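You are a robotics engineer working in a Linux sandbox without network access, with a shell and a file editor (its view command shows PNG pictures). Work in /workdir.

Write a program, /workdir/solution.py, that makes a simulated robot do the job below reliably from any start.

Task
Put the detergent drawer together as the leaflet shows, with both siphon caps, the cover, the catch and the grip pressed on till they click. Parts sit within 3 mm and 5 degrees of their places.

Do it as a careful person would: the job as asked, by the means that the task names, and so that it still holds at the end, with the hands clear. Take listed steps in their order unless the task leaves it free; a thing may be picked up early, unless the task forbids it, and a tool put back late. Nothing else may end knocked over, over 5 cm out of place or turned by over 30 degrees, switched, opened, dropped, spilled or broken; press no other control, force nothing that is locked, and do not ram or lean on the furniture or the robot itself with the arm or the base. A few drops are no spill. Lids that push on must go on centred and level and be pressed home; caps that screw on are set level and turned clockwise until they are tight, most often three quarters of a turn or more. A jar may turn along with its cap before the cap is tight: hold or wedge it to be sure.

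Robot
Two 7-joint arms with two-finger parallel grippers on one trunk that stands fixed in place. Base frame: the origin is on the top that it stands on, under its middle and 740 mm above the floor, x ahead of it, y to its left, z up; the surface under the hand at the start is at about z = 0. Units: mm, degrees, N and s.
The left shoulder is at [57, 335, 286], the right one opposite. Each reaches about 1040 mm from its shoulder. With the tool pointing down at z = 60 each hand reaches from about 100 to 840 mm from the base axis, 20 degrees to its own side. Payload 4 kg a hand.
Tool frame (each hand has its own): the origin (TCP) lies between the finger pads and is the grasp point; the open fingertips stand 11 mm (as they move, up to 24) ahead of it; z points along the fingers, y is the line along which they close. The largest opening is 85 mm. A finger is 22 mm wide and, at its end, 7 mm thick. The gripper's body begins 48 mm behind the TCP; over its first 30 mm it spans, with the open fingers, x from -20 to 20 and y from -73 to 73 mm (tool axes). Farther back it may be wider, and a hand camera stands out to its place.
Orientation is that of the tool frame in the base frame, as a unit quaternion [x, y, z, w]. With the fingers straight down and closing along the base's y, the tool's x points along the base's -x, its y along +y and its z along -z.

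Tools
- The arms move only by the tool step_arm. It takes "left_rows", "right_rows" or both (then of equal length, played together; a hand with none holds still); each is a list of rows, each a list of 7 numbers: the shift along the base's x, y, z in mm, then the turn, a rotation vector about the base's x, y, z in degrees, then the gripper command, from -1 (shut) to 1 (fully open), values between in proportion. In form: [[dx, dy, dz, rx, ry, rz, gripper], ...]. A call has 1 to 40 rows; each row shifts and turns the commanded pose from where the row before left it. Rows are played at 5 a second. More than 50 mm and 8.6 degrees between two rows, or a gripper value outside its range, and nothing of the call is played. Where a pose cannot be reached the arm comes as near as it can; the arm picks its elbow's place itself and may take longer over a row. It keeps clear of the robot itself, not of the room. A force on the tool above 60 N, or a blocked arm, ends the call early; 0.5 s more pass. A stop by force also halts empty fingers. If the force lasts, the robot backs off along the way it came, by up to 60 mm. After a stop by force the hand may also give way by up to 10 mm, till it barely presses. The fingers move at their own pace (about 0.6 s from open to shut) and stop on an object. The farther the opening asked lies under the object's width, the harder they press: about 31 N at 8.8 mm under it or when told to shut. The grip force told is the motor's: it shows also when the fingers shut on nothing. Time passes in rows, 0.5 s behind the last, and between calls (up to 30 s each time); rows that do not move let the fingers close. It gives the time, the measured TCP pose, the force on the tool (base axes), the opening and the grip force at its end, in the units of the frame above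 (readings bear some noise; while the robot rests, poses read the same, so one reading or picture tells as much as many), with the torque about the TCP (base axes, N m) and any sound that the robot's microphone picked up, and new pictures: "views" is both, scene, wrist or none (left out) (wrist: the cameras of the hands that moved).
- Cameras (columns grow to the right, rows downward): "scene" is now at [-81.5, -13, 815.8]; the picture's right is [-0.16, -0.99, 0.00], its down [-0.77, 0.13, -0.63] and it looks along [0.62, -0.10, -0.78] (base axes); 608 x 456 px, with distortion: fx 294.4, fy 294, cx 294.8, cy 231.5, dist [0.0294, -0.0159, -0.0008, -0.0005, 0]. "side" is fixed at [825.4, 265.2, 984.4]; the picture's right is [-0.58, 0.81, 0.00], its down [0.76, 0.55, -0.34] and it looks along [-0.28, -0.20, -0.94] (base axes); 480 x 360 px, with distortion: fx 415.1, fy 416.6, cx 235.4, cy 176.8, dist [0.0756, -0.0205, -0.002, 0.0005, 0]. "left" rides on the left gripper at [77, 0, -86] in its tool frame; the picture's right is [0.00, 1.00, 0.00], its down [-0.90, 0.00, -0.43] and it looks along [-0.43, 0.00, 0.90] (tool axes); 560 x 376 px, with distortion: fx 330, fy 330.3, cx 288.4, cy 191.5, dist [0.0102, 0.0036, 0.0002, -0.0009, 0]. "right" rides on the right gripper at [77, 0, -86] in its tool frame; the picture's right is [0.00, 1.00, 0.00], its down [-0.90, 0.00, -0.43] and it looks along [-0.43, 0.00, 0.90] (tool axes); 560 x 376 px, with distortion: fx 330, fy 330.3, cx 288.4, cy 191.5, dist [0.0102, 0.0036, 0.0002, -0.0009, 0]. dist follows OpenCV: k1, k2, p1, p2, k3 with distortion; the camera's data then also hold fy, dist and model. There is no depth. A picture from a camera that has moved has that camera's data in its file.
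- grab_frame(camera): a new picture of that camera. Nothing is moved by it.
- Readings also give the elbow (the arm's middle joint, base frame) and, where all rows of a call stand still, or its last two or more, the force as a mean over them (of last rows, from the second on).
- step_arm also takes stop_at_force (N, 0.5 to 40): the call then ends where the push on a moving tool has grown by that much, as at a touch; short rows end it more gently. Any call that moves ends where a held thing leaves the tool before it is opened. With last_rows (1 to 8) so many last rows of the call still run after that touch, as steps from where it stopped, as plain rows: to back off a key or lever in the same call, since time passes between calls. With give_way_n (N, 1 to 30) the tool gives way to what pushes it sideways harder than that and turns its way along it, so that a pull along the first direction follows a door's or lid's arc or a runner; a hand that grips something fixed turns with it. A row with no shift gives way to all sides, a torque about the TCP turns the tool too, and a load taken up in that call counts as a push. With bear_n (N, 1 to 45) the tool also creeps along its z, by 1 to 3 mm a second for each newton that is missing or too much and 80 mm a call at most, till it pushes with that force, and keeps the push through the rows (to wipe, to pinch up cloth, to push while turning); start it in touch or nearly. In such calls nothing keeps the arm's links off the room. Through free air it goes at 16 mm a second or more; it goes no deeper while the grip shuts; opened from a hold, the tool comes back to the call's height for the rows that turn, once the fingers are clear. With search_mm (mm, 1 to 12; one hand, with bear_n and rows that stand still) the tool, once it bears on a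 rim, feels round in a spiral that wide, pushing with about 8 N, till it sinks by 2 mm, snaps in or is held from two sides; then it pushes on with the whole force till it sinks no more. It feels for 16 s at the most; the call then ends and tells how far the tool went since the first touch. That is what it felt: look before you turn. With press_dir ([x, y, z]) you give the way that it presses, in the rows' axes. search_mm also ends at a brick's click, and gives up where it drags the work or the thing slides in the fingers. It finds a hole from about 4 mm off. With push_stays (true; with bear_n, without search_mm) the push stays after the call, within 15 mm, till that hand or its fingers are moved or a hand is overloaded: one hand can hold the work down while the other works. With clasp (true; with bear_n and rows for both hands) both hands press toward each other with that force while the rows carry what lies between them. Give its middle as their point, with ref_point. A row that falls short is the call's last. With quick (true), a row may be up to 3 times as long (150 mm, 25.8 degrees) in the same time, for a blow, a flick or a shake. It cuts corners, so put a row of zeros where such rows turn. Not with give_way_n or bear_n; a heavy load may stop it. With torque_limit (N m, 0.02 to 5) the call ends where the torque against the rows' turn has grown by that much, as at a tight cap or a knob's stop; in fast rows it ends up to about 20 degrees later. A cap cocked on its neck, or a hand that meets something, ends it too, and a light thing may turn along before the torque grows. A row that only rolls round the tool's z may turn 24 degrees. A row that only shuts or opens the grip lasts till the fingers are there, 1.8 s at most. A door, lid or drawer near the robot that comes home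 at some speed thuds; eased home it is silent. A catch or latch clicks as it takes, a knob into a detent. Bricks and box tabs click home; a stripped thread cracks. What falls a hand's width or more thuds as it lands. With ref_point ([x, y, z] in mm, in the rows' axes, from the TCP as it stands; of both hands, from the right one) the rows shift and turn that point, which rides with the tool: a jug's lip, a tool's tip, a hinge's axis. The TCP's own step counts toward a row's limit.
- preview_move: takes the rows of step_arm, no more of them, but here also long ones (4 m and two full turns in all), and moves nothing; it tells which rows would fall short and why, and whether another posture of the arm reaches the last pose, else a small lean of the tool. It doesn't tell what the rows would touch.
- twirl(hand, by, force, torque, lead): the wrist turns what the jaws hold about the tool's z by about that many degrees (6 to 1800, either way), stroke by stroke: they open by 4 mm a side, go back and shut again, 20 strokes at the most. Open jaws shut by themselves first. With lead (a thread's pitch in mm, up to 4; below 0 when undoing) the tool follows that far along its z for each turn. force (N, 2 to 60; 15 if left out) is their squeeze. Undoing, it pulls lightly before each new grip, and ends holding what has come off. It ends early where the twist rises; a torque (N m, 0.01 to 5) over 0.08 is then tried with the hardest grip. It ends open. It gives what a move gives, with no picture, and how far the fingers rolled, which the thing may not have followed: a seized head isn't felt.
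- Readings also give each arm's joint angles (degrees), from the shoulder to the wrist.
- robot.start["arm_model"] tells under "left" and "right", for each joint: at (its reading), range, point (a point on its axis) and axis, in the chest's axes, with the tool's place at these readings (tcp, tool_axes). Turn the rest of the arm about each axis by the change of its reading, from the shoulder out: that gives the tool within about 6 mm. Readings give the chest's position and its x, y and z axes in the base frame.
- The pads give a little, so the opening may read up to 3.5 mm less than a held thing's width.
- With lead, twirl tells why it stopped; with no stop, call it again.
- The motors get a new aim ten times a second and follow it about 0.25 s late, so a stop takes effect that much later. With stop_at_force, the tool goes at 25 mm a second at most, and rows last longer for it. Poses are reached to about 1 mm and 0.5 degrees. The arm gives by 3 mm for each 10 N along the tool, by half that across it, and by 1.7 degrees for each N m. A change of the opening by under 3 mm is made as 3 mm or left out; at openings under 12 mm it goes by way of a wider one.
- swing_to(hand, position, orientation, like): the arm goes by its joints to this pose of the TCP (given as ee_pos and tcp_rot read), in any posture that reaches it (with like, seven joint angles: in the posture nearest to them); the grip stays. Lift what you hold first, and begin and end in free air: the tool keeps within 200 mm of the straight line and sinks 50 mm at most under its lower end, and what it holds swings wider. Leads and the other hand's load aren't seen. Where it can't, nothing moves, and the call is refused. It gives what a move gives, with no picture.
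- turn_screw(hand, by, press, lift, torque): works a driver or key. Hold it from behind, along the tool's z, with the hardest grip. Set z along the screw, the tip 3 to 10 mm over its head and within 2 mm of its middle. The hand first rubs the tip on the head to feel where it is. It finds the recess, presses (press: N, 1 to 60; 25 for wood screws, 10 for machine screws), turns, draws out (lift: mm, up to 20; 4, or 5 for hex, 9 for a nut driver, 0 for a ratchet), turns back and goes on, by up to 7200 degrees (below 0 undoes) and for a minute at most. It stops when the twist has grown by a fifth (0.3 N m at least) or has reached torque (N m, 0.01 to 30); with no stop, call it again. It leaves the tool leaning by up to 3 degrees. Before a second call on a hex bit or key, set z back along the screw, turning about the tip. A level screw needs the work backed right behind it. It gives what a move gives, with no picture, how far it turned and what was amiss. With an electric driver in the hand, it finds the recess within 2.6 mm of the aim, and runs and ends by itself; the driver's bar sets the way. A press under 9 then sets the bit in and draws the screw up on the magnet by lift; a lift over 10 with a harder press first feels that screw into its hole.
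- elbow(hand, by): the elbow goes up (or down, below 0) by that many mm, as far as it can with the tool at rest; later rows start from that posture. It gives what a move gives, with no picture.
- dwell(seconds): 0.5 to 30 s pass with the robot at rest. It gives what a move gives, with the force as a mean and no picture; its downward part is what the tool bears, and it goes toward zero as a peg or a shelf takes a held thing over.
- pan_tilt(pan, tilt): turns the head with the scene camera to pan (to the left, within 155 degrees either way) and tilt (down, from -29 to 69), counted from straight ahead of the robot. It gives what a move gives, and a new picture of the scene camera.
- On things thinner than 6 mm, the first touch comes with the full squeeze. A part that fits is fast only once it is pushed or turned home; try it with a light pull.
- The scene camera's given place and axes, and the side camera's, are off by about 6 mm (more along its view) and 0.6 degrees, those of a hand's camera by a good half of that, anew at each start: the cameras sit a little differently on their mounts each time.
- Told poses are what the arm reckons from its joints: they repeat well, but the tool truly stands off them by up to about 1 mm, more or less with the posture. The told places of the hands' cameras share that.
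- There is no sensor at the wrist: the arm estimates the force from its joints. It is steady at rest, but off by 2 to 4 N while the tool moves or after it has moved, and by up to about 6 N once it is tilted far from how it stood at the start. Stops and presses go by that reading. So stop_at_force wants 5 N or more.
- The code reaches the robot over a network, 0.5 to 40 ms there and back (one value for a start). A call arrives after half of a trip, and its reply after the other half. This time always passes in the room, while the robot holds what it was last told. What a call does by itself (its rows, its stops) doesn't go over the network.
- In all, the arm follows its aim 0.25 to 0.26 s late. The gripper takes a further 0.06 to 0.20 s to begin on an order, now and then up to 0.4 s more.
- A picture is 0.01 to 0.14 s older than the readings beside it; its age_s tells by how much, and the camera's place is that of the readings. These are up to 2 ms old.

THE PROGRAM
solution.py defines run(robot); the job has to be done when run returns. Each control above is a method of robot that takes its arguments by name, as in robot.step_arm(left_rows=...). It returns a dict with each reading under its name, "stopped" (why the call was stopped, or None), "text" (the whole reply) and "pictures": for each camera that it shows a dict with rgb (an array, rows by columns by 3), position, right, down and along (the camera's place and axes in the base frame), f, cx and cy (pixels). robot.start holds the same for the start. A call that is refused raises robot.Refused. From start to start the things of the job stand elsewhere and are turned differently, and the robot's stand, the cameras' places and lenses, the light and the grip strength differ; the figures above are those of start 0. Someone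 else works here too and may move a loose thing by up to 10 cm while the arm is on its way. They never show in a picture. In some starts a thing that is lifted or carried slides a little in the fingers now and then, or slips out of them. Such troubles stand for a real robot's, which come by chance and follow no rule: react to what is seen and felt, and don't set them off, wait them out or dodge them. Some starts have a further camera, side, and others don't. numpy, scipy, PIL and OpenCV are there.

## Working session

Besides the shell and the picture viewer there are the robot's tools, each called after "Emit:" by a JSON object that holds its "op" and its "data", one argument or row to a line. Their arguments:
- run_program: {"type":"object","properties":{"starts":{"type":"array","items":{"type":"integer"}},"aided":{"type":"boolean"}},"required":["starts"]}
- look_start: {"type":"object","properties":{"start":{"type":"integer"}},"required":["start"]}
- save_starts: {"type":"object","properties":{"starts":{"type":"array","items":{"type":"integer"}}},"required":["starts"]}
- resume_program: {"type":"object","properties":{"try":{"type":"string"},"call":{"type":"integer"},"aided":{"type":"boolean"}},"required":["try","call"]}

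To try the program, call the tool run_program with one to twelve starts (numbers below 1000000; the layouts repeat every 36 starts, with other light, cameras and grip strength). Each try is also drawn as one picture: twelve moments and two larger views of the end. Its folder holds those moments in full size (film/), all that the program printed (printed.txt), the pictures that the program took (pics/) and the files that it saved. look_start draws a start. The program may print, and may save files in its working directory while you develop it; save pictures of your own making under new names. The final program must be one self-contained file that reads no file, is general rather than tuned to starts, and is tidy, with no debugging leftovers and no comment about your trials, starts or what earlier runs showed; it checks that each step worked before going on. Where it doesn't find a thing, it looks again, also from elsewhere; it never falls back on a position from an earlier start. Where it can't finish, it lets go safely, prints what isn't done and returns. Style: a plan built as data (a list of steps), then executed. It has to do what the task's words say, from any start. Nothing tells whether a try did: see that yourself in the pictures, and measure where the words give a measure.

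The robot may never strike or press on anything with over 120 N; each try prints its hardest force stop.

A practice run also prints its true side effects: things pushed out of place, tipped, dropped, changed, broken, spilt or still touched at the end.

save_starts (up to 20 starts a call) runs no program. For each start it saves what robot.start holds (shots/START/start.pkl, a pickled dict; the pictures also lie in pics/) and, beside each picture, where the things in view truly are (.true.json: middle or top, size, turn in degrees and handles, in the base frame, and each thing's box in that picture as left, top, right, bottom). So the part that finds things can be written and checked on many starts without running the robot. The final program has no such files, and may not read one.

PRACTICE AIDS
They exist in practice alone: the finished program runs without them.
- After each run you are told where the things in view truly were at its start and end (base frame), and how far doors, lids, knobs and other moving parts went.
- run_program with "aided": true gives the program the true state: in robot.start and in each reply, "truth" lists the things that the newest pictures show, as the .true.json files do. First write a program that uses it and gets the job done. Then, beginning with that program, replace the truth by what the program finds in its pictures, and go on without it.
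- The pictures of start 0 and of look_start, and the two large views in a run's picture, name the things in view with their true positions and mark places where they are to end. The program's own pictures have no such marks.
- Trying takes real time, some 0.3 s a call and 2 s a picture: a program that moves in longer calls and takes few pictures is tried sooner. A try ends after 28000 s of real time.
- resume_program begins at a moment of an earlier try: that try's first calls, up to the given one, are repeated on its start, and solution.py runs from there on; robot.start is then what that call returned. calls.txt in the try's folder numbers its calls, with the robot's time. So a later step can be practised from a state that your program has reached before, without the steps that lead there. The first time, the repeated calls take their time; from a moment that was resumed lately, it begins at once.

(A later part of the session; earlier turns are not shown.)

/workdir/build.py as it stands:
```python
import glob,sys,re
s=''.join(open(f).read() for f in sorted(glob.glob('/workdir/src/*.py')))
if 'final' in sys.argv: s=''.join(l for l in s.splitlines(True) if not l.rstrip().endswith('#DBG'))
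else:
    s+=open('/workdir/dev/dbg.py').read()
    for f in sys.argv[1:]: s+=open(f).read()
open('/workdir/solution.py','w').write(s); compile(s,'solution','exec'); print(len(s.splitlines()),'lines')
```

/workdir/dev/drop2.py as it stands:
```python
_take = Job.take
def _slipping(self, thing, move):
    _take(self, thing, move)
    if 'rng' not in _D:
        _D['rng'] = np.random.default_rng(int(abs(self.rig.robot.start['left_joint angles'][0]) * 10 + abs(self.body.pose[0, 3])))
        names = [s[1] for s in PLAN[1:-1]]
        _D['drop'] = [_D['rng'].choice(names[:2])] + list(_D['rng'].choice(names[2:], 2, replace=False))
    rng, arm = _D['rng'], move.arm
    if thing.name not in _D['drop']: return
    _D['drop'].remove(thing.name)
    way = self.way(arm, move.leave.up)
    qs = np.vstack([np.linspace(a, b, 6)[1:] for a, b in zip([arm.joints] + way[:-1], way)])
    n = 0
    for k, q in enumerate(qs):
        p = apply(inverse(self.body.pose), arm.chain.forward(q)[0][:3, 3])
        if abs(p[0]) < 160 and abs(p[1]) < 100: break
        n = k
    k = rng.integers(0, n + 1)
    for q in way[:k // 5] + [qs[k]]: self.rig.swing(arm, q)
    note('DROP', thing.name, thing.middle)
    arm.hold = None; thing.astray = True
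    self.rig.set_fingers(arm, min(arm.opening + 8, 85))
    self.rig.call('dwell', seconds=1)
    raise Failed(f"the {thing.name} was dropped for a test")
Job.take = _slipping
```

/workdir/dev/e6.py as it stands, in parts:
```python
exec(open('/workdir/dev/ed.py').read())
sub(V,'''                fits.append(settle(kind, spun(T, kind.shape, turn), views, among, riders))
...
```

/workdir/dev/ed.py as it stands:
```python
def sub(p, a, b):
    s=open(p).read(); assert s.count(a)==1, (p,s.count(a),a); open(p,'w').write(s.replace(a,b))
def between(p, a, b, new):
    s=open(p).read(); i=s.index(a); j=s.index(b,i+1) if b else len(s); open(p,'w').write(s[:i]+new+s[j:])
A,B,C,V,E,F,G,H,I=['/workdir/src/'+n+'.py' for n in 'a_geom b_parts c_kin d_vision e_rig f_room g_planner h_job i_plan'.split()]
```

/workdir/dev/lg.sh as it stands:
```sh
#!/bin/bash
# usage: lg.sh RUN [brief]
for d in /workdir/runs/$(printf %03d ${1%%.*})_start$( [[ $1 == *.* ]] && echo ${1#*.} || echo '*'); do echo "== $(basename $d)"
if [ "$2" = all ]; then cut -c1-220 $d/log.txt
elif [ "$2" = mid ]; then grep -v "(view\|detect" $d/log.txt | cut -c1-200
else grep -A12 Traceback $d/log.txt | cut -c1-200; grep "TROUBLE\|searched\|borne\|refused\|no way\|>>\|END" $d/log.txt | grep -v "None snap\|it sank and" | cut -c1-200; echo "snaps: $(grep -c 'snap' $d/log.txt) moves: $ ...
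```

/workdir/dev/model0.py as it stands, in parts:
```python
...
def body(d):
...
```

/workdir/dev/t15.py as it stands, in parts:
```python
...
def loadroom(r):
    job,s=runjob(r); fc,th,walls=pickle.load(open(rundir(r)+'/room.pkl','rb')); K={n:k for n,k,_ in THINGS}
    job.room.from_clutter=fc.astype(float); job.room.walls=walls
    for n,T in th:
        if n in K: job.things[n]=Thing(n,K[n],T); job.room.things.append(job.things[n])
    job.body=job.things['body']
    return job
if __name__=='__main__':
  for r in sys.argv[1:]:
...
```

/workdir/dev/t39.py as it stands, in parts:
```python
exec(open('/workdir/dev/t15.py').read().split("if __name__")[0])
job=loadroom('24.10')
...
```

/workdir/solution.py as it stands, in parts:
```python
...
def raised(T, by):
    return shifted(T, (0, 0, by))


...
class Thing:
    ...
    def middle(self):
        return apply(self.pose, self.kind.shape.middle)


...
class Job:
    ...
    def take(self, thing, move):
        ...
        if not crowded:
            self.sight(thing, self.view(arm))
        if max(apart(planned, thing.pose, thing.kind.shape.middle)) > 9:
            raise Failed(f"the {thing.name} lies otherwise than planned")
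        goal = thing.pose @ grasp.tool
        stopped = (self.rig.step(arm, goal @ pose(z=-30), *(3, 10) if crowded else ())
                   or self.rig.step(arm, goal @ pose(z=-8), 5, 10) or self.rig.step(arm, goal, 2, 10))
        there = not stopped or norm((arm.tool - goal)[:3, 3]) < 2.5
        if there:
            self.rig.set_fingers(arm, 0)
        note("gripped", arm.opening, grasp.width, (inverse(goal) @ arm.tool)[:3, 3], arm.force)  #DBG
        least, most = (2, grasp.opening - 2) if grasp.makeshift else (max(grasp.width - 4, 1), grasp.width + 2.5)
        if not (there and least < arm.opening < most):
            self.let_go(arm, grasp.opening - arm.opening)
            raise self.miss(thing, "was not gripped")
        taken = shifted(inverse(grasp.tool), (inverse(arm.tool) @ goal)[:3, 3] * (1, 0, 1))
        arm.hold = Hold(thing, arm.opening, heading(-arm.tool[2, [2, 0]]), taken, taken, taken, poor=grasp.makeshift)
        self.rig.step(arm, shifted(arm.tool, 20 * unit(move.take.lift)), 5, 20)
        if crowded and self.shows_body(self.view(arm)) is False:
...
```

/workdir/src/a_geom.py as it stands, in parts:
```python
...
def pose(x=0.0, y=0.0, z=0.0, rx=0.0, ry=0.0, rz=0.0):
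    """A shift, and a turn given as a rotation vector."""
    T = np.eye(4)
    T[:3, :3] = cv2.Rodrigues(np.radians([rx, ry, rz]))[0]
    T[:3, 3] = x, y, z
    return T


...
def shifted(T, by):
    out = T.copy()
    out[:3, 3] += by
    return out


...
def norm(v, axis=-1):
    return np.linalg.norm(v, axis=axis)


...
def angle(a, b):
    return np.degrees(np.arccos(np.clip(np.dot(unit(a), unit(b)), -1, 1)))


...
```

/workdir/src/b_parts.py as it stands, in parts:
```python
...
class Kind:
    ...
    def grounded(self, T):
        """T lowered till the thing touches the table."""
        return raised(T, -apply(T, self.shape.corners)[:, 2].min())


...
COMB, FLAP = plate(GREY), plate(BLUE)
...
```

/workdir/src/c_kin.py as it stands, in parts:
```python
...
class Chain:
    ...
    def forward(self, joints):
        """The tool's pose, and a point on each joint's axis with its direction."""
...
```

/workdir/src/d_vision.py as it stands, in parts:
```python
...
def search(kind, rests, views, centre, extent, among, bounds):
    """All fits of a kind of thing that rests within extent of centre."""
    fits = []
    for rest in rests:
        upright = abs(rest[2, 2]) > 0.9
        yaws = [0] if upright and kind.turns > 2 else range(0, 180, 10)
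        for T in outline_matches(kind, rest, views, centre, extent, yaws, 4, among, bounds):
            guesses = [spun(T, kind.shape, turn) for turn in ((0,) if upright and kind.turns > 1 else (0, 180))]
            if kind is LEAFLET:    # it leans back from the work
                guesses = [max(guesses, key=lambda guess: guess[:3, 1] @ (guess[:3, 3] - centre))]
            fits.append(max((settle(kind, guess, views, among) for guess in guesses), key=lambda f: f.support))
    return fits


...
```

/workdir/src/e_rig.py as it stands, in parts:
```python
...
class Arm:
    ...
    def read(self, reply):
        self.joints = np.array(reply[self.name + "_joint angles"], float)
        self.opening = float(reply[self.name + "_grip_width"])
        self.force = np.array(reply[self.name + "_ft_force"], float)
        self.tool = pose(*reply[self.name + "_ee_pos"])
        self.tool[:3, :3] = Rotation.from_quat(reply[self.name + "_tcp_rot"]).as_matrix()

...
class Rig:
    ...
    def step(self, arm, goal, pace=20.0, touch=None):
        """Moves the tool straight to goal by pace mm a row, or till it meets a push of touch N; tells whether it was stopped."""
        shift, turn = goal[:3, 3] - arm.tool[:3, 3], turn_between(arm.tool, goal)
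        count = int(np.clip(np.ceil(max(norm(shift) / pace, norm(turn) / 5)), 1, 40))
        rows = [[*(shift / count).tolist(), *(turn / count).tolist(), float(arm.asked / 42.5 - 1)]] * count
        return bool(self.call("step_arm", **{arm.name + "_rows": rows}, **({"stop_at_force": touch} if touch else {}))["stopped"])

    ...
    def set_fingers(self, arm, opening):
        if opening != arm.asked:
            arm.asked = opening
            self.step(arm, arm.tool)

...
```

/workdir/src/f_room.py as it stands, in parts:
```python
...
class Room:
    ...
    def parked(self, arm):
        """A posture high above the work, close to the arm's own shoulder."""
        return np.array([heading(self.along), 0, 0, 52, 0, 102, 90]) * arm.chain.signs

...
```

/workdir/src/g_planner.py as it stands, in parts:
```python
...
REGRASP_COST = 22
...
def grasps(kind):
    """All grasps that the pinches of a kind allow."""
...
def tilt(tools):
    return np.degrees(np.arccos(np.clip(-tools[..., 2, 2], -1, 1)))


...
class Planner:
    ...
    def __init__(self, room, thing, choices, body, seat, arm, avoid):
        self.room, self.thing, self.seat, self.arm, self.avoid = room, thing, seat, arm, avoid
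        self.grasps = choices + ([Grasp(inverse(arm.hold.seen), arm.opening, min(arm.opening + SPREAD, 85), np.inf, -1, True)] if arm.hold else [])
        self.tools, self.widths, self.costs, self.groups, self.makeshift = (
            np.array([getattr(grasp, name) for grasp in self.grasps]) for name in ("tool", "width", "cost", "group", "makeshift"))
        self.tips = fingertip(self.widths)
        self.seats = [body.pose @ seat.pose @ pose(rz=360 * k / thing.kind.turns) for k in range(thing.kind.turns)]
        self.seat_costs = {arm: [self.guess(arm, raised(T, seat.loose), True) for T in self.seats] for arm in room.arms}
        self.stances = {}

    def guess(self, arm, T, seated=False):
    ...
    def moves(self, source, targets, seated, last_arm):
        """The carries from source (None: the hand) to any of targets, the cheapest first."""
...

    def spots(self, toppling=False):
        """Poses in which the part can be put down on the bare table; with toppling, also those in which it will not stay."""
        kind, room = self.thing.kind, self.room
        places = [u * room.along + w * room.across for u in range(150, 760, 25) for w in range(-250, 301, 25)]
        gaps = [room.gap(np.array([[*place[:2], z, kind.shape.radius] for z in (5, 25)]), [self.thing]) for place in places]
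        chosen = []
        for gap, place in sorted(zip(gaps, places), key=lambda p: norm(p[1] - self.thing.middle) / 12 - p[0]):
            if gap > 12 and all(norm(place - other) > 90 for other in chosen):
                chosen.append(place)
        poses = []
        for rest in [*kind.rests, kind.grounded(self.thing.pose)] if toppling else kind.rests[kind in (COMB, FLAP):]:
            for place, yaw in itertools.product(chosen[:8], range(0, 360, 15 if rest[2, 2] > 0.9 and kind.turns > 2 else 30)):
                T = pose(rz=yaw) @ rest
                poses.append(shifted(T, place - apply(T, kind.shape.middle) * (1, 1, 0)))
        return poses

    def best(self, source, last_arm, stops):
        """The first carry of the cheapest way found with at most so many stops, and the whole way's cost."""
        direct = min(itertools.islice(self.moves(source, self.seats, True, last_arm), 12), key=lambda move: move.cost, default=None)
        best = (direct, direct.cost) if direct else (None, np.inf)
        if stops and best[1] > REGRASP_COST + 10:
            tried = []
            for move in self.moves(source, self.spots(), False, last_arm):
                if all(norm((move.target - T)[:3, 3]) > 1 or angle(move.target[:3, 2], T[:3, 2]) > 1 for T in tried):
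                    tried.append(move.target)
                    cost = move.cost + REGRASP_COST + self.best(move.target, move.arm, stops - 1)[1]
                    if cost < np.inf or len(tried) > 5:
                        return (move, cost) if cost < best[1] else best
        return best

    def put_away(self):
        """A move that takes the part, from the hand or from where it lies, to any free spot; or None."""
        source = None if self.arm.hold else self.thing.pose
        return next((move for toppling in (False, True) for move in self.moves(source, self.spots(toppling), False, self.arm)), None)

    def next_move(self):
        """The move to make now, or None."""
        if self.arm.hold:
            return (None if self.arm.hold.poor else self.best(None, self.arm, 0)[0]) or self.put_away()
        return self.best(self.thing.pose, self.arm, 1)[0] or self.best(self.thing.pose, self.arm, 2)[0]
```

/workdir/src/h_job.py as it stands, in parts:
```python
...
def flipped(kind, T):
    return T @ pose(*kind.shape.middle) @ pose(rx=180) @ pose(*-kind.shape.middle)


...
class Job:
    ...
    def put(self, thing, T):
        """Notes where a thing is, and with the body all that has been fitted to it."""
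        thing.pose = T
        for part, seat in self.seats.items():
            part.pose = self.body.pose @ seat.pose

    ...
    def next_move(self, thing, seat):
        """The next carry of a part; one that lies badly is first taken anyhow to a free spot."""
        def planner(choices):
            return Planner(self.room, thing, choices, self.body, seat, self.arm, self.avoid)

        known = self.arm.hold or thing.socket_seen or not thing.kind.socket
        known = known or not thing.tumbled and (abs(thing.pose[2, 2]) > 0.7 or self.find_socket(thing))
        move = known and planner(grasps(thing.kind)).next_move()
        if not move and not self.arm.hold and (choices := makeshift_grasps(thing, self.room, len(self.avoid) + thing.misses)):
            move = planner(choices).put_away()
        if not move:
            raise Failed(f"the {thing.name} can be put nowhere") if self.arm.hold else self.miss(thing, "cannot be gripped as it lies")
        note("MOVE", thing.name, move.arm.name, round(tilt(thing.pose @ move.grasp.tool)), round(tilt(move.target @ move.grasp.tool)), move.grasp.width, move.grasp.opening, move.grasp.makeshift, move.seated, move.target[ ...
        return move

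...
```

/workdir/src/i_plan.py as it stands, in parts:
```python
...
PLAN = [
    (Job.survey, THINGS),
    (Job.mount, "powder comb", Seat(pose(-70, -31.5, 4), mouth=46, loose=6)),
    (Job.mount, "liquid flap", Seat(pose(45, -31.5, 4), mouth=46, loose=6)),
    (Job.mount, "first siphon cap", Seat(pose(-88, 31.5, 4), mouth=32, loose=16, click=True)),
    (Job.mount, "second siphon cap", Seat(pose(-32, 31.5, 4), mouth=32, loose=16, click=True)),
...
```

```bash
cd /workdir && cp -r src bak/src_09 && cat > /tmp/e.py <<'E'
exec(open('/workdir/dev/ed.py').read())
sub(G,'''    def spots(self, toppling=False):
        """Poses in which the part can be put down on the bare table; with toppling, also those in which it will not stay."""
''','''    def spots(self, rests):
        """Poses in which the part can be put down on the bare table in one of rests."""
''')
sub(G,'''        for rest in [*kind.rests, kind.grounded(self.thing.pose)] if toppling else kind.rests[kind in (COMB, FLAP):]:
''','''        for rest in rests:
''')
sub(G,'''            for move in self.moves(source, self.spots(), False, last_arm):''','''            for move in self.moves(source, self.spots(self.rests), False, last_arm):''')
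sub(G,'''        self.stances = {}
''','''        self.rests, self.stances = thing.kind.rests[thing.kind in (COMB, FLAP):], {}
''')
between(G,'    def put_away(self):','    def next_move(self):','''    def put_away(self, toppling=True):
        """A move that takes the part, from the hand or from where it lies, to any free spot; or None.

        If nothing else serves and toppling is allowed, it is left in a pose in which it may not stay.
        """
        kind, source = self.thing.kind, None if self.arm.hold else self.thing.pose
        rolled = [rest @ pose(rz=roll) for rest in kind.rests[1:] for roll in np.arange(0, 360, max(360 / kind.turns, 30))[1:]]
        choices = [self.rests, rolled, [kind.rests[0], kind.grounded(self.thing.pose)] * toppling]
        return next((move for rests in choices for move in self.moves(source, self.spots(rests), False, self.arm)), None)

''')
sub(G,'''        return self.best(self.thing.pose, self.arm, 1)[0] or self.best(self.thing.pose, self.arm, 2)[0]''',
'''        if self.thing.pose[2, 2] < -0.7:
            return self.put_away(toppling=False)
        return self.best(self.thing.pose, self.arm, 1)[0] or self.best(self.thing.pose, self.arm, 2)[0]''')
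E
python /tmp/e.py && python build.py && cat > dev/t38.py <<'E'
exec(open('/workdir/dev/t15.py').read().split("if __name__")[0])
rng=np.random.default_rng(0)
for r in sys.argv[1:]:
 for k in (3,6,8):
  job=loadroom(r)
  for arm in job.rig.arms: arm.joints=job.room.parked(arm); arm.tool=arm.chain.forward(arm.joints)[0]
  _,name,seat=PLAN[k]; th=job.things[name]
  for _,n,s in PLAN[1:k]: job.seats[job.things[n]]=s
  job.put(job.body,job.body.pose)
  m0=th.middle*(1,1,0); T=flipped(th.kind,pose(rz=rng.uniform(0,360))); th.pose=shifted(T,m0); th.socket_seen=True
  out=[]
  for i in range(5):
    t=time.time()
    try: m=job.next_move(th,seat)
    except Failed as f: out.append(str(f)); break
    out.append((m.arm.name[0],round(tilt(th.pose@m.grasp.tool)),round(tilt(m.target@m.grasp.tool)),m.grasp.width,m.grasp.makeshift,round(m.target[2,2],1),m.seated,round(time.time()-t,1)))
    if m.seated: break
    th.pose=m.target; job.arm=m.arm
  print(r,name,str(out).replace('np.float64',''))
E
python dev/t38.py 24.10 24.6 24.7 22.17 22.33 2>&1 | grep -v MOVE
```

```text
2013 lines
24.10 first siphon cap [('l', 45, 45, 18, False, (0.0), False, 5.5), ('l', 0, 0, 18, False, (0.0), False, 6.1), ('l', 52, 38, 18, False, (1.0), True, 4.5)]
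24.10 release catch [('l', 38, 52, 23.7, False, (0.0), False, 13.8), ('l', 33, 60, 23.7, False, (1.0), False, 2.9), ('l', 0, 0, 23.7, False, (1.0), True, 0.3)]
24.10 grip [('l', 38, 52, 80, False, (0.0), False, 1.0), ('l', 1, 1, (16.452283640549098), True, (0.0), False, 7.0), ('l', 1, 1, (16.452283640549098), True, (0.0), False, 7.2), ('l', 1, 1, (16.452283640549098), True, (0.0), False, 7.4), ('l', 1, 1, (16.452283640549098), True, (0.0), False, 7.5)]
24.6 first siphon cap [('l', 45, 45, 18, False, (0.0), False, 2.2), ('r', 52, 38, 18, False, (1.0), True, 4.0)]
24.6 release catch [('l', 38, 52, 23.7, False, (0.0), False, 15.6), ('l', 30, 60, 23.7, False, (1.0), True, 6.6)]
24.6 grip [('r', 38, 52, 80, False, (0.0), False, 0.3), ('r', 60, 30, 80, False, (1.0), True, 0.7)]
24.7 first siphon cap [('l', 45, 45, 18, False, (0.0), False, 18.7), ('r', 38, 53, 18, False, (1.0), False, 3.6), ('r', 0, 0, 18, False, (1.0), True, 0.4)]
24.7 release catch [('l', 52, 40, 23.7, False, (0.0), False, 2.2), ('l', 40, 52, 23.7, False, (1.0), True, 4.9)]
24.7 grip [('l', 38, 52, 80, False, (0.0), False, 2.4), ('l', 30, 60, 80, False, (1.0), False, 1.8), ('l', 0, 0, 20, False, (1.0), True, 0.1)]
22.17 first siphon cap [('r', 38, 52, 18, False, (0.0), False, 2.5), ('l', 38, 52, 18, False, (1.0), False, 8.3), ('l', 15, 15, 18, False, (1.0), True, 2.4)]
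22.17 release catch [('l', 45, 45, 23.7, False, (0.0), False, 19.3), ('l', 9, 9, (24.107763292807405), True, (0.0), False, 28.0), ('l', 11, 11, (24.122505946072664), True, (0.0), False, 22.5), ('l', 9, 9, (24.132614984340194), True, (0.0), False, 21.0), ('l', 9, 9, (24.132614984340194), True, (0.0), False, 22.4)]
22.17 grip [('r', 38, 52, 80, False, (0.0), False, 0.3), ('r', 45, 45, 80, False, (1.0), True, 1.6)]
22.33 first siphon cap [('l', 45, 45, 18, False, (0.0), False, 2.6), ('l', 38, 52, 18, False, (1.0), False, 4.7), ('l', 0, 0, 18, False, (1.0), True, 0.3)]
22.33 release catch [('l', 30, 60, 23.7, False, (0.0), False, 2.9), ('l', 0, 0, 23.7, False, (0.0), False, 5.2), ('l', 40, 53, 23.7, False, (1.0), True, 5.7)]
22.33 grip [('l', 2, 2, (20.419878285797004), True, (-1.0), False, 10.2), ('l', 2, 2, (20.41987828579701), True, (-1.0), False, 10.2), ('l', 2, 2, (20.41987828579701), True, (-1.0), False, 13.6), ('l', 2, 2, (20.41987828579701), True, (-1.0), False, 11.6), ('l', 2, 2, (20.41987828579701), True, (-1.0), False, 10.2)]
```

```bash
cd /workdir && cat > /tmp/e.py <<'E'
exec(open('/workdir/dev/ed.py').read())
between(G,'    def best(self, source, last_arm, stops):','    def next_move(self):','''    def stops(self, source, rests, last_arm):
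        """The cheapest carries from source to the table, each to another place or with another end up."""
        tried = []
        for move in self.moves(source, self.spots(rests), False, last_arm):
            if all(norm((move.target - T)[:3, 3]) > 1 or angle(move.target[:3, 2], T[:3, 2]) > 1 for T in tried):
                tried.append(move.target)
                yield move

    def best(self, source, last_arm, stops):
        """The first carry of the cheapest way found with at most so many stops, and the whole way's cost."""
        direct = min(itertools.islice(self.moves(source, self.seats, True, last_arm), 12), key=lambda move: move.cost, default=None)
        best = (direct, direct.cost) if direct else (None, np.inf)
        if stops and best[1] > REGRASP_COST + 10:
            for move in itertools.islice(self.stops(source, self.rests, last_arm), 6):
                cost = move.cost + REGRASP_COST + self.best(move.target, move.arm, stops - 1)[1]
                if cost < np.inf:
                    return (move, cost) if cost < best[1] else best
        return best

    def put_away(self, onward=None):
        """A move that takes the part, from the hand or from where it lies, to a free spot; or None.

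        It prefers a spot from which the planner onward finds a way to the seat.  If nothing else serves, the part is
        left as it lies, though it may topple.
        """
        kind, source, found = self.thing.kind, None if self.arm.hold else self.thing.pose, None
        rolled = [rest @ pose(rz=roll) for rest in kind.rests[1:] for roll in np.arange(0, 360, max(360 / kind.turns, 30))[1:]]
        for rests in (self.rests, rolled, [kind.rests[0], kind.grounded(self.thing.pose)]):
            for move in itertools.islice(self.stops(source, rests, self.arm), 6):
                if not onward or onward.best(move.target, move.arm, 1)[0]:
                    return move
                found = found or move
        return found

''')
sub(G,"            return self.put_away(toppling=False)","            return self.put_away(self)")
sub(H,'''        move = known and planner(grasps(thing.kind)).next_move()
''','''        regular = planner(grasps(thing.kind))
        move = known and regular.next_move()
''')
sub(H,"move = planner(choices).put_away()","move = planner(choices).put_away(regular)")
E
python /tmp/e.py && python build.py && (for r in 24.10 24.7 22.17 22.33; do python dev/t38.py $r 2>&1 | grep -v MOVE > /tmp/o_$r.txt & done; wait; cat /tmp/o_2*.txt); nproc
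```

```text
2024 lines
22.17 first siphon cap [('l', 45, 45, 18, False, (0.0), False, 22.3), ('l', 52, 38, 18, False, (1.0), True, 12.2)]
22.17 release catch [('l', 38, 52, 23.7, False, (0.0), False, 63.4), ('l', 45, 45, 20, False, (0.0), False, 6.1), ('l', 52, 38, 23.7, False, (1.0), True, 4.7)]
22.17 grip [('r', 30, 60, 80, False, (0.0), False, 2.5), ('r', 45, 45, 80, False, (1.0), True, 1.7)]
22.33 first siphon cap [('l', 53, 38, 18, False, (0.0), False, 20.2), ('l', 38, 52, 18, False, (1.0), False, 11.6), ('l', 0, 0, 18, False, (1.0), True, 0.8)]
22.33 release catch [('l', 38, 52, 23.7, False, (0.0), False, 55.1), ('l', 45, 45, 23.7, False, (1.0), True, 7.2)]
22.33 grip [('l', 38, 52, 80, False, (0.0), False, 3.4), ('l', 30, 60, 80, False, (1.0), False, 2.1), ('l', 0, 0, 20, False, (1.0), True, 0.2)]
24.10 first siphon cap [('l', 45, 45, 18, False, (0.0), False, 23.9), ('l', 0, 0, 18, False, (0.0), False, 11.6), ('l', 52, 38, 18, False, (1.0), True, 11.2)]
24.10 release catch [('l', 38, 52, 23.7, False, (0.0), False, 40.5), ('l', 33, 60, 23.7, False, (1.0), False, 7.1), ('l', 0, 0, 23.7, False, (1.0), True, 0.6)]
24.10 grip [('l', 38, 52, 80, False, (0.0), False, 5.2), ('r', 30, 60, 80, False, (1.0), False, 1.4), ('l', 0, 0, 20, False, (1.0), True, 0.2)]
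24.7 first siphon cap [('l', 45, 45, 18, False, (0.0), False, 45.1), ('r', 38, 53, 18, False, (1.0), False, 7.2), ('r', 0, 0, 18, False, (1.0), True, 0.9)]
24.7 release catch [('l', 38, 52, 23.7, False, (0.0), False, 41.3), ('r', 52, 37, 23.7, False, (1.0), True, 6.6)]
24.7 grip [('l', 38, 52, 80, False, (0.0), False, 2.6), ('l', 30, 60, 80, False, (1.0), False, 1.6), ('l', 0, 0, 20, False, (1.0), True, 0.1)]
2
```

```bash
cd /workdir && for s in 6 7 11; do dev/lg.sh 24.$s mid | sed -n '/\(comb\|flap\) was dropped/,/pushed/p' | grep -v "measure\|off " | cut -c1-170 | head -30; done
```

```text
[66 123s] TROUBLE the liquid flap was dropped for a test
[69 126s] MOVE liquid flap left 45 45 28 42 False True [552.4  171.87   2.41]
[75 146s] sight liquid flap 0.67 524 [-1.31  0.84 -0.46] [-0.07  0.33  0.16]
[79 151s] gripped 0.0 28 [ 1.62  0.64 -2.09] [-0.7  0.2  2.1]
[81 154s] TROUBLE the liquid flap was not gripped
[96 183s] tumbled [(0.9, 715, array([647.,  38.,   1.]), 89), (0.9, 715, array([647.,  38.,   1.]), 89), (0.9, 713, array([647.,  38.,   1.]), 89)]
[96 183s]    TRUE liquid flap [647.0, 37.0, 2.0] 90 -170.0
[96 183s] MOVE liquid flap left 52 37 28 42 False True [552.09 171.59   2.85]
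[102 201s] sight liquid flap 0.72 508 [-1.05  0.28 -0.45] [-0.07  0.34  0.11]
[106 206s] gripped 28.1 28 [ 0.22 -0.37 -1.24] [1.  0.3 0.5]
[110 209s]    TRUE 23 liquid flap tool [1.62 0.73 0.64] world [ 1.6  -0.45  0.9 ] tilt 90 90 down [-0.79  0.    0.61]
[119 221s]    TRUE 24 liquid flap tool [-1.2   0.47  0.42] world [-0.49 -1.2   0.39] tilt 0 0 down [0.61 0.01 0.79]
[119 221s] in hand 0.79 448 28.1 [-0.67  0.01  1.59] [-0.06 -0.75  0.02]
[122 224s]    TRUE 25 liquid flap tool [-1.3   0.05  1.06] world [-1.12 -1.24 -0.07] tilt 1 1 down [ 0.6  -0.01  0.8 ]
[122 224s] in hand 0.87 453 28.1 [-0.67  0.01  1.83] [-0.04 -0.86  0.04]
[124 233s] pushed [0.17 0.34 0.29] [-0.3 -1.   1.2] 0 None
[41 83s] TROUBLE the powder comb was dropped for a test
[71 126s] tumbled [(0.84, 606, array([681.,  -5.,  13.]), 97), (0.83, 599, array([681.,  -5.,  13.]), 97), (0.84, 594, array([681.,  -5.,  13.]), 97)]
[71 126s]    TRUE powder comb [681.0, -5.0, 14.0] 97 -170.0
[71 126s] MOVE powder comb left 25 2 66.43 80.43 True False [696.42 158.5    2.  ]
[77 159s] gripped 66.0 66.43 [ 0.19  0.31 -0.43] [-3.1 -0.5 -0.3]
[80 162s]    TRUE 17 powder comb tool [ 0.39  0.28 -1.49] world [-0.29 -0.43  1.48] tilt 96 97 down [-0.4   0.12  0.91]
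[83 167s]    TRUE 18 powder comb tool [ 0.5  -0.31 -0.93] world [0.11 0.18 1.08] tilt 96 97 down [-0.4   0.12  0.91]
[88 175s]    TRUE 19 powder comb tool [-0.03 -0.42 -1.59] world [-0.33 -0.28  1.59] tilt 89 90 down [-0.03 -0.01  1.  ]
[88 175s] in hand 0.84 702 66.0 [-0.23  0.03 -0.28] [-0.02 -0.16  0.02]
[91 181s] set down [-0.06  0.37 -0.81] [-1.1 -1.2  0.7]
[95 185s] MOVE powder comb left 0 0 28 42 False False [725. 142.   2.]
[101 204s] sight powder comb 0.91 607 [-0.12 -0.05 -0.19] [0.03 0.   0.01]
[105 209s] gripped 0.0 28 [-0.3  -0.64 -1.91] [ 0.6 -1.2  3. ]
[107 212s] TROUBLE the powder comb was not gripped
[122 237s] tumbled [(0.89, 714, array([719., 185.,   1.]), 90), (0.89, 712, array([719., 185.,   1.]), 90), (0.89, 715, array([719., 185.,   1.]), 90)]
[122 237s]    TRUE powder comb [719.0, 185.0, 2.0] 90 -151.0
[122 237s] MOVE powder comb left 0 0 28 42 False False [725. 142.   2.]
[127 255s] sight powder comb 0.91 610 [ 0.21  0.35 -0.2 ] [-0.04  0.05  0.02]
[131 260s] gripped 0.0 28 [-0.36 -0.19  0.09] [-0.3  0.8  0.2]
[133 263s] TROUBLE the powder comb was not gripped
[148 288s] tumbled [(0.9, 714, array([699., 239.,   1.]), 90), (0.89, 712, array([699., 239.,   1.]), 90), (0.89, 712, array([699., 239.,   1.]), 91)]
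[148 288s]    TRUE powder comb [699.0, 239.0, 2.0] 90 -146.0
[148 288s] MOVE powder comb left 0 0 28 42 False False [741.5  121.42   2.  ]
[153 305s] sight powder comb 0.87 612 [ 0.23  0.3  -0.19] [-0.05  0.03  0.25]
[157 310s] gripped 28.0 28 [ 0.58  0.48 -0.65] [-0.3 -1.1  0.1]
[161 314s]    TRUE 32 powder comb tool [ 1.36  0.24 -1.34] world [-1.26 -0.56  1.34] tilt 90 90 down [-0.  0.  1.]
[164 320s]    TRUE 33 powder comb tool [ 0.6   0.04 -1.32] world [ 0.27 -0.54  1.32] tilt 90 90 down [ 0. -0.  1.]
[164 320s] in hand 0.74 794 28.0 [ 0.71 -0.06  0.73] [ 0.06  0.18 -0.13]
[167 326s] set down [ 0.47  0.8  -1.51] [-0.7 -0.5  4.4]
[169 330s] MOVE powder comb left 0 0 28 42 False False [725. 142.   2.]
[41 86s] TROUBLE the powder comb was dropped for a test
[70 130s] tumbled [(0.75, 509, array([482., -65.,  12.]), 89), (0.75, 508, array([483., -64.,  12.]), 89), (0.75, 508, array([482., -65.,  12.]), 90)]
[70 130s]    TRUE powder comb [483.0, -64.0, 12.0] 90 143.0
[70 130s] MOVE powder comb left 1 1 44.37 58.37 True False [573.6  -55.2   11.99]
[76 164s] gripped 43.9 44.37 [-0.04 -0.15 -0.38] [-1.5  1.1  1.3]
[79 167s]    TRUE 17 powder comb tool [-0.26 -0.69 -0.82] world [0.21 0.71 0.83] tilt 90 90 down [-0.01  0.    1.  ]
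[82 173s]    TRUE 18 powder comb tool [ 0.02 -0.97 -0.66] world [0.6  0.76 0.66] tilt 90 90 down [-0.01  0.    1.  ]
[85 180s]    TRUE 19 powder comb tool [-1.35  0.78 -0.16] world [0.2  1.54 0.15] tilt 90 89 down [-0.    0.01  1.  ]
[85 180s] in hand 0.94 396 43.9 [-0.2  -0.    0.05] [ 0.01 -0.02 -0.02]
[88 186s] set down [-0.49 -0.67 -2.99] [-1.2 -0.9  2.7]
[96 195s] MOVE powder comb left 0 0 28 42 False False [600. -83.   2.]
[101 205s] sight powder comb 0.66 608 [-0.89  0.3  -0.22] [ 0.06  0.05 -0.25]
[105 210s] gripped 0.0 28 [ 0.39 -0.02 -0.58] [-0.8  0.8  2.1]
[107 214s] TROUBLE the powder comb was not gripped
[122 244s] tumbled [(0.89, 732, array([600., -74.,   2.]), 90), (0.89, 723, array([600., -74.,   2.]), 90), (0.88, 705, array([600., -74.,   2.]), 90)]
[122 244s]    TRUE powder comb [601.0, -74.0, 2.0] 90 145.0
[122 244s] MOVE powder comb left 1 0 28 42 False False [616.5  -46.42   2.  ]
[129 269s] gripped 0.0 28 [ 0.03 -0.09 -2.08] [ 0.2 -0.2  2.8]
[131 272s] TROUBLE the powder comb was not gripped
[146 300s] tumbled [(0.87, 693, array([597., -77.,   2.]), 89), (0.87, 697, array([597., -77.,   2.]), 89), (0.87, 697, array([597., -77.,   2.]), 89)]
[146 300s]    TRUE powder comb [598.0, -77.0, 2.0] 90 148.0
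[146 300s] MOVE powder comb left 2 2 59.16 73.16 True False [571.97 -57.6    2.32]
[152 333s] gripped 58.8 59.16 [ 0.3  -0.37  0.18] [ 0.  -0.1 -0.1]
[155 336s]    TRUE 31 powder comb tool [ 0.91 -1.32  0.53] world [ 1.46  0.65 -0.55] tilt 90 89 down [0.03 0.01 1.  ]
[158 340s]    TRUE 32 powder comb tool [ 0.69 -1.06  0.35] world [ 1.14  0.54 -0.36] tilt 91 89 down [0.04 0.01 1.  ]
[161 342s]    TRUE 33 powder comb tool [ 1.36 -1.11  0.42] world [ 1.73  0.24 -0.46] tilt 91 89 down [0.04 0.01 1.  ]
[161 342s] in hand 0.81 715 58.8 [0.19 0.05 0.98] [-0.13 -0.13  0.22]
[164 348s] set down [ 0.64  0.18 -1.68] [-0.2  1.1  2.7]
[172 357s] MOVE powder comb right 37 53 28 42 False True [461.5   46.5    3.62]
[178 372s] sight powder comb 0.52 528 [ 0.07  0.59 -0.04] [-0.01 -0.03  0.11]
```

```bash
cd /workdir && cat src/e_rig.py | sed -n 25,112p && cat > /tmp/e.py <<'E'
exec(open('/workdir/dev/ed.py').read())
sub(H,'''        if there:
            self.rig.set_fingers(arm, 0)
''','''        if there and thing.middle[2] < 4:    # so flat a part is taken with the fingertips on the table
            self.rig.step(arm, raised(goal, -4), 1, 5)
        if there:
            self.rig.set_fingers(arm, 0)
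''')
E
python /tmp/e.py && sed -e "s/_D\['drop'\] = .*/_D['drop'] = names[:2]/" dev/drop2.py > dev/drop3.py && echo "del PLAN[3:-1]" >> dev/drop3.py && python build.py dev/drop3.py && tail -5 solution.py; grep -n "PLAN" dev/dbg.py
```

```text
        chest = pose(*start["chest position"])
        chest[:3, :3] = np.array(start["chest axes"]).T
        self.name, self.chain = name, Chain(start["arm_model"][name], chest)
        self.asked, self.hold = 85.0, None
        self.read(start)
        self.camera, self.table = calibrate(start["pictures"][name], self.opening), None

    def read(self, reply):
        self.joints = np.array(reply[self.name + "_joint angles"], float)
        self.opening = float(reply[self.name + "_grip_width"])
        self.force = np.array(reply[self.name + "_ft_force"], float)
        self.tool = pose(*reply[self.name + "_ee_pos"])
        self.tool[:3, :3] = Rotation.from_quat(reply[self.name + "_tcp_rot"]).as_matrix()

    def links(self, joints):
        """The tool's pose, and balls that fill the upper arm (the first five), the forearm and the wrist."""
        tool, points, _ = self.chain.forward(joints)
        shoulder, elbow, wrist = points[1::2]
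        centres = np.vstack([np.linspace(shoulder, elbow, 6)[1:], np.linspace(elbow, wrist, 6)[1:],
                             np.linspace(wrist, apply(tool, (0, 0, -200)), 3)[1:]])
        return tool, np.c_[centres, np.full(len(centres), 52.0)]


class Rig:
    """The robot's calls.  Each move notices when a held part is gone."""

    def __init__(self, robot):
        self.robot = robot
        self.arms = [Arm(name, robot.start) for name in ("left", "right")]
        self.clicks = 0

    def listen(self, reply):
        self.clicks += any(sound in str(reply.get("heard")) for sound in ("snap", "click"))
        return reply

    def call(self, tool, **arguments):
        reply = self.listen(getattr(self.robot, tool)(**arguments))
        trace(tool, reply)  #DBG
        for arm in self.arms:
            arm.read(reply)
        for arm in self.arms:
            if arm.hold:
                thing = arm.hold.thing
                thing.pose = arm.tool @ arm.hold.seen
                if arm.opening < min(0.5 * arm.hold.width, 3) or "left the" in str(reply["stopped"]):
                    arm.hold, thing.astray = None, True
                    raise Failed(f"the {thing.name} has left the fingers")
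        return reply

    def step(self, arm, goal, pace=20.0, touch=None):
        """Moves the tool straight to goal by pace mm a row, or till it meets a push of touch N; tells whether it was stopped."""
        shift, turn = goal[:3, 3] - arm.tool[:3, 3], turn_between(arm.tool, goal)
        count = int(np.clip(np.ceil(max(norm(shift) / pace, norm(turn) / 5)), 1, 40))
        rows = [[*(shift / count).tolist(), *(turn / count).tolist(), float(arm.asked / 42.5 - 1)]] * count
        return bool(self.call("step_arm", **{arm.name + "_rows": rows}, **({"stop_at_force": touch} if touch else {}))["stopped"])

    def bear(self, arm, force, **options):
        """Pushes straight down with so many newtons."""
        rows = [[0, 0, 0, 0, 0, 0, arm.asked / 42.5 - 1]] * 8
        return self.call("step_arm", **{arm.name + "_rows": rows}, bear_n=force, press_dir=[0, 0, -1], **options)

    def swing(self, arm, joints, start=None):
        """Moves the joints to a posture, in shorter swings where a long one is refused."""
        start, goal = arm.joints if start is None else start, arm.chain.forward(joints)[0]
        try:
            self.call("swing_to", hand=arm.name, position=goal[:3, 3].tolist(), like=joints.tolist(),
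                      orientation=Rotation.from_matrix(goal[:3, :3]).as_quat().tolist())
        except self.robot.Refused:
            note("refused", start, joints)  #DBG
            if abs(joints - start).max() < 10:
                self.step(arm, goal, 5, 15)
            else:
                self.swing(arm, (start + joints) / 2, start)
                self.swing(arm, joints, (start + joints) / 2)
        if norm(arm.tool[:3, 3] - goal[:3, 3]) > 8 or norm(turn_between(arm.tool, goal)) > 4:
            raise Failed(f"the {arm.name} arm did not get there")

    def set_fingers(self, arm, opening):
        if opening != arm.asked:
            arm.asked = opening
            self.step(arm, arm.tool)

    def picture(self, arm):
        """A picture from the hand's camera, which also tells the tool's turn more finely than the readings do."""
        self.call("dwell", seconds=0.5)
        picture = self.listen(self.robot.grab_frame(camera=arm.name))["pictures"][arm.name]
        arm.tool[:3, :3] = (camera_pose(picture) @ inverse(NOMINAL_CAMERA))[:3, :3]
        return picture
2052 lines
    self.rig.set_fingers(arm, min(arm.opening + 8, 85))
    self.rig.call('dwell', seconds=1)
    raise Failed(f"the {thing.name} was dropped for a test")
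Job.take = _slipping
del PLAN[3:-1]
```

Emit:
{"op": "run_program", "data": {
  "starts": [6,7,11,12,13,14],
  "aided": true
}}

```text
start 6: the program ran to its end; ended at 325 s after 180 calls; force stops 0; side effects: none; picture: runs/025_start6/film.png
truly, at the start (base frame, mm): detergent drawer body middle [501.0, 164.0, 26.0], turned 46.0 degrees; liquid flap middle [720.0, 25.0, 38.0], turned 175.0 degrees; powder comb middle [770.0, 20.0, 38.0], turned 175.0 degrees; drawer front panel middle [232.0, 159.0, 40.0], turned 88.0 degrees; siphon cap middle [748.0, -157.0, 9.0], turned -95.0 degrees; siphon cap middle [664.0, -93.0, 9.0], turned -73.0 degrees; softener cover middle [530.0, -57.0, 13.0], turned -155.0 degrees; release catch middle [278.0, -5.0, 10.0], turned -27.0 degrees; drawer grip middle [312.0, 61.0, 8.0], turned 86.0 degrees; detergent drawer leaflet middle [417.0, -275.0, 133.0], turned 167.0 degrees; slotted drying stand middle [745.0, 23.0, 9.0], turned 175.0 degrees
truly, at the end (base frame, mm): detergent drawer body middle [501.0, 163.0, 26.0], turned 46.0 degrees; liquid flap middle [552.0, 171.0, 37.0], turned 46.0 degrees; powder comb middle [472.0, 88.0, 37.0], turned -134.0 degrees; drawer front panel middle [232.0, 159.0, 40.0], turned 88.0 degrees; siphon cap middle [748.0, -157.0, 9.0], turned -95.0 degrees; siphon cap middle [664.0, -93.0, 9.0], turned -73.0 degrees; softener cover middle [530.0, -57.0, 13.0], turned -155.0 degrees; release catch middle [278.0, -5.0, 10.0], turned -27.0 degrees; drawer grip middle [312.0, 61.0, 8.0], turned 86.0 degrees

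start 7: the program ran to its end; ended at 622 s after 277 calls; force stops 0; side effects: none; picture: runs/025_start7/film.png
truly, at the start (base frame, mm): detergent drawer body middle [578.0, 123.0, 26.0], turned 95.0 degrees; liquid flap middle [715.0, 37.0, 38.0], turned -170.0 degrees; powder comb middle [764.0, 45.0, 38.0], turned -170.0 degrees; drawer front panel middle [276.0, 56.0, 40.0], turned 10.0 degrees; siphon cap middle [530.0, -59.0, 9.0], turned 111.0 degrees; siphon cap middle [821.0, -70.0, 9.0], turned 22.0 degrees; softener cover middle [629.0, -85.0, 13.0], turned 177.0 degrees; release catch middle [731.0, -128.0, 10.0], turned -32.0 degrees; drawer grip middle [406.0, -43.0, 8.0], turned 128.0 degrees; detergent drawer leaflet middle [523.0, -334.0, 133.0], turned 172.0 degrees; slotted drying stand middle [739.0, 41.0, 9.0], turned -170.0 degrees
truly, at the end (base frame, mm): detergent drawer body middle [578.0, 117.0, 26.0], turned 95.0 degrees; liquid flap middle [605.0, 160.0, 37.0], turned 95.0 degrees; powder comb middle [616.0, 45.0, 37.0], turned 95.0 degrees; drawer front panel middle [276.0, 56.0, 40.0], turned 10.0 degrees; siphon cap middle [530.0, -59.0, 9.0], turned 111.0 degrees; siphon cap middle [821.0, -70.0, 9.0], turned 22.0 degrees; softener cover middle [629.0, -85.0, 13.0], turned 177.0 degrees; release catch middle [731.0, -128.0, 10.0], turned -32.0 degrees; drawer grip middle [406.0, -43.0, 8.0], turned 128.0 degrees

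start 11: the program ran to its end; ended at 889 s after 430 calls; force stops 1, the hardest at 60 N; side effects: none; picture: runs/025_start11/film.png
truly, at the start (base frame, mm): detergent drawer body middle [417.0, 113.0, 26.0], turned 101.0 degrees; liquid flap middle [689.0, 63.0, 38.0], turned 163.0 degrees; powder comb middle [737.0, 48.0, 38.0], turned 163.0 degrees; drawer front panel middle [223.0, 225.0, 40.0], turned -140.0 degrees; siphon cap middle [304.0, -118.0, 9.0], turned 18.0 degrees; siphon cap middle [501.0, -92.0, 9.0], turned -87.0 degrees; softener cover middle [577.0, 97.0, 13.0], turned -80.0 degrees; release catch middle [452.0, -96.0, 10.0], turned -146.0 degrees; drawer grip middle [218.0, -62.0, 8.0], turned 78.0 degrees; detergent drawer leaflet middle [441.0, -290.0, 133.0], turned 170.0 degrees; slotted drying stand middle [713.0, 55.0, 9.0], turned 163.0 degrees
truly, at the end (base frame, mm): detergent drawer body middle [423.0, 127.0, 26.0], turned 150.0 degrees; liquid flap middle [403.0, 174.0, 37.0], turned 150.0 degrees; powder comb middle [495.0, 115.0, 53.0], turned 150.0 degrees; drawer front panel middle [223.0, 225.0, 40.0], turned -140.0 degrees; siphon cap middle [304.0, -118.0, 9.0], turned 18.0 degrees; siphon cap middle [501.0, -92.0, 9.0], turned -87.0 degrees; softener cover middle [607.0, 107.0, 13.0], turned -95.0 degrees; release catch middle [452.0, -96.0, 10.0], turned -146.0 degrees; drawer grip middle [218.0, -62.0, 8.0], turned 78.0 degrees

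start 12: the program ran to its end; ended at 574 s after 267 calls; force stops 0; side effects: none; picture: runs/025_start12/film.png
truly, at the start (base frame, mm): detergent drawer body middle [562.0, 118.0, 26.0], turned 1.0 degrees; liquid flap middle [762.0, -33.0, 38.0], turned 165.0 degrees; powder comb middle [810.0, -46.0, 38.0], turned 165.0 degrees; drawer front panel middle [305.0, 21.0, 40.0], turned 179.0 degrees; siphon cap middle [696.0, -14.0, 9.0], turned 116.0 degrees; siphon cap middle [525.0, -146.0, 9.0], turned 23.0 degrees; softener cover middle [562.0, -46.0, 13.0], turned -174.0 degrees; release catch middle [392.0, -104.0, 10.0], turned 147.0 degrees; drawer grip middle [308.0, -142.0, 8.0], turned 122.0 degrees; detergent drawer leaflet middle [632.0, -321.0, 133.0], turned -172.0 degrees
truly, at the end (base frame, mm): detergent drawer body middle [561.0, 117.0, 26.0], turned 1.0 degrees; liquid flap middle [602.0, 86.0, 37.0], turned -179.0 degrees; powder comb middle [487.0, 85.0, 37.0], turned -179.0 degrees; drawer front panel middle [305.0, 21.0, 40.0], turned 179.0 degrees; siphon cap middle [671.0, -43.0, 9.0], turned -159.0 degrees; siphon cap middle [525.0, -146.0, 9.0], turned 23.0 degrees; softener cover middle [562.0, -46.0, 13.0], turned -174.0 degrees; release catch middle [392.0, -104.0, 10.0], turned 147.0 degrees; drawer grip middle [308.0, -142.0, 8.0], turned 122.0 degrees

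start 13: the program ran to its end; ended at 476 s after 231 calls; force stops 0; side effects: none; picture: runs/025_start13/film.png
truly, at the start (base frame, mm): detergent drawer body middle [430.0, 133.0, 26.0], turned -18.0 degrees; liquid flap middle [696.0, -53.0, 38.0], turned 154.0 degrees; powder comb middle [741.0, -75.0, 38.0], turned 154.0 degrees; drawer front panel middle [399.0, 3.0, 40.0], turned 91.0 degrees; siphon cap middle [722.0, 60.0, 9.0], turned -112.0 degrees; siphon cap middle [701.0, -161.0, 9.0], turned 61.0 degrees; softener cover middle [556.0, -117.0, 13.0], turned -13.0 degrees; release catch middle [546.0, -6.0, 10.0], turned 74.0 degrees; drawer grip middle [219.0, -126.0, 8.0], turned -100.0 degrees; detergent drawer leaflet middle [539.0, -318.0, 133.0], turned -176.0 degrees
truly, at the end (base frame, mm): detergent drawer body middle [432.0, 133.0, 26.0], turned -19.0 degrees; liquid flap middle [460.0, 90.0, 37.0], turned -19.0 degrees; powder comb middle [352.0, 128.0, 37.0], turned -19.0 degrees; drawer front panel middle [399.0, 3.0, 40.0], turned 91.0 degrees; siphon cap middle [722.0, 60.0, 9.0], turned -112.0 degrees; siphon cap middle [701.0, -161.0, 9.0], turned 61.0 degrees; softener cover middle [556.0, -117.0, 13.0], turned -13.0 degrees; release catch middle [546.0, -6.0, 10.0], turned 74.0 degrees; drawer grip middle [219.0, -126.0, 8.0], turned -100.0 degrees

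start 14: the program ran to its end; ended at 539 s after 281 calls; force stops 0; side effects: none; picture: runs/025_start14/film.png
truly, at the start (base frame, mm): detergent drawer body middle [491.0, 163.0, 26.0], turned -102.0 degrees; liquid flap middle [703.0, 34.0, 38.0], turned -163.0 degrees; powder comb middle [751.0, 49.0, 38.0], turned -163.0 degrees; drawer front panel middle [251.0, 104.0, 40.0], turned -51.0 degrees; siphon cap middle [538.0, -22.0, 9.0], turned -126.0 degrees; siphon cap middle [791.0, -52.0, 9.0], turned 16.0 degrees; softener cover middle [625.0, -139.0, 13.0], turned 30.0 degrees; release catch middle [405.0, -160.0, 10.0], turned -65.0 degrees; drawer grip middle [464.0, -106.0, 8.0], turned -89.0 degrees; detergent drawer leaflet middle [483.0, -340.0, 133.0], turned 173.0 degrees; slotted drying stand middle [727.0, 42.0, 9.0], turned -163.0 degrees
truly, at the end (base frame, mm): detergent drawer body middle [492.0, 161.0, 26.0], turned -102.0 degrees; liquid flap middle [453.0, 128.0, 37.0], turned 78.0 degrees; powder comb middle [477.0, 240.0, 37.0], turned 78.0 degrees; drawer front panel middle [251.0, 104.0, 40.0], turned -51.0 degrees; siphon cap middle [538.0, -22.0, 9.0], turned -126.0 degrees; siphon cap middle [791.0, -52.0, 9.0], turned 16.0 degrees; softener cover middle [625.0, -139.0, 13.0], turned 30.0 degrees; release catch middle [405.0, -160.0, 10.0], turned -65.0 degrees; drawer grip middle [464.0, -106.0, 8.0], turned -89.0 degrees
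```

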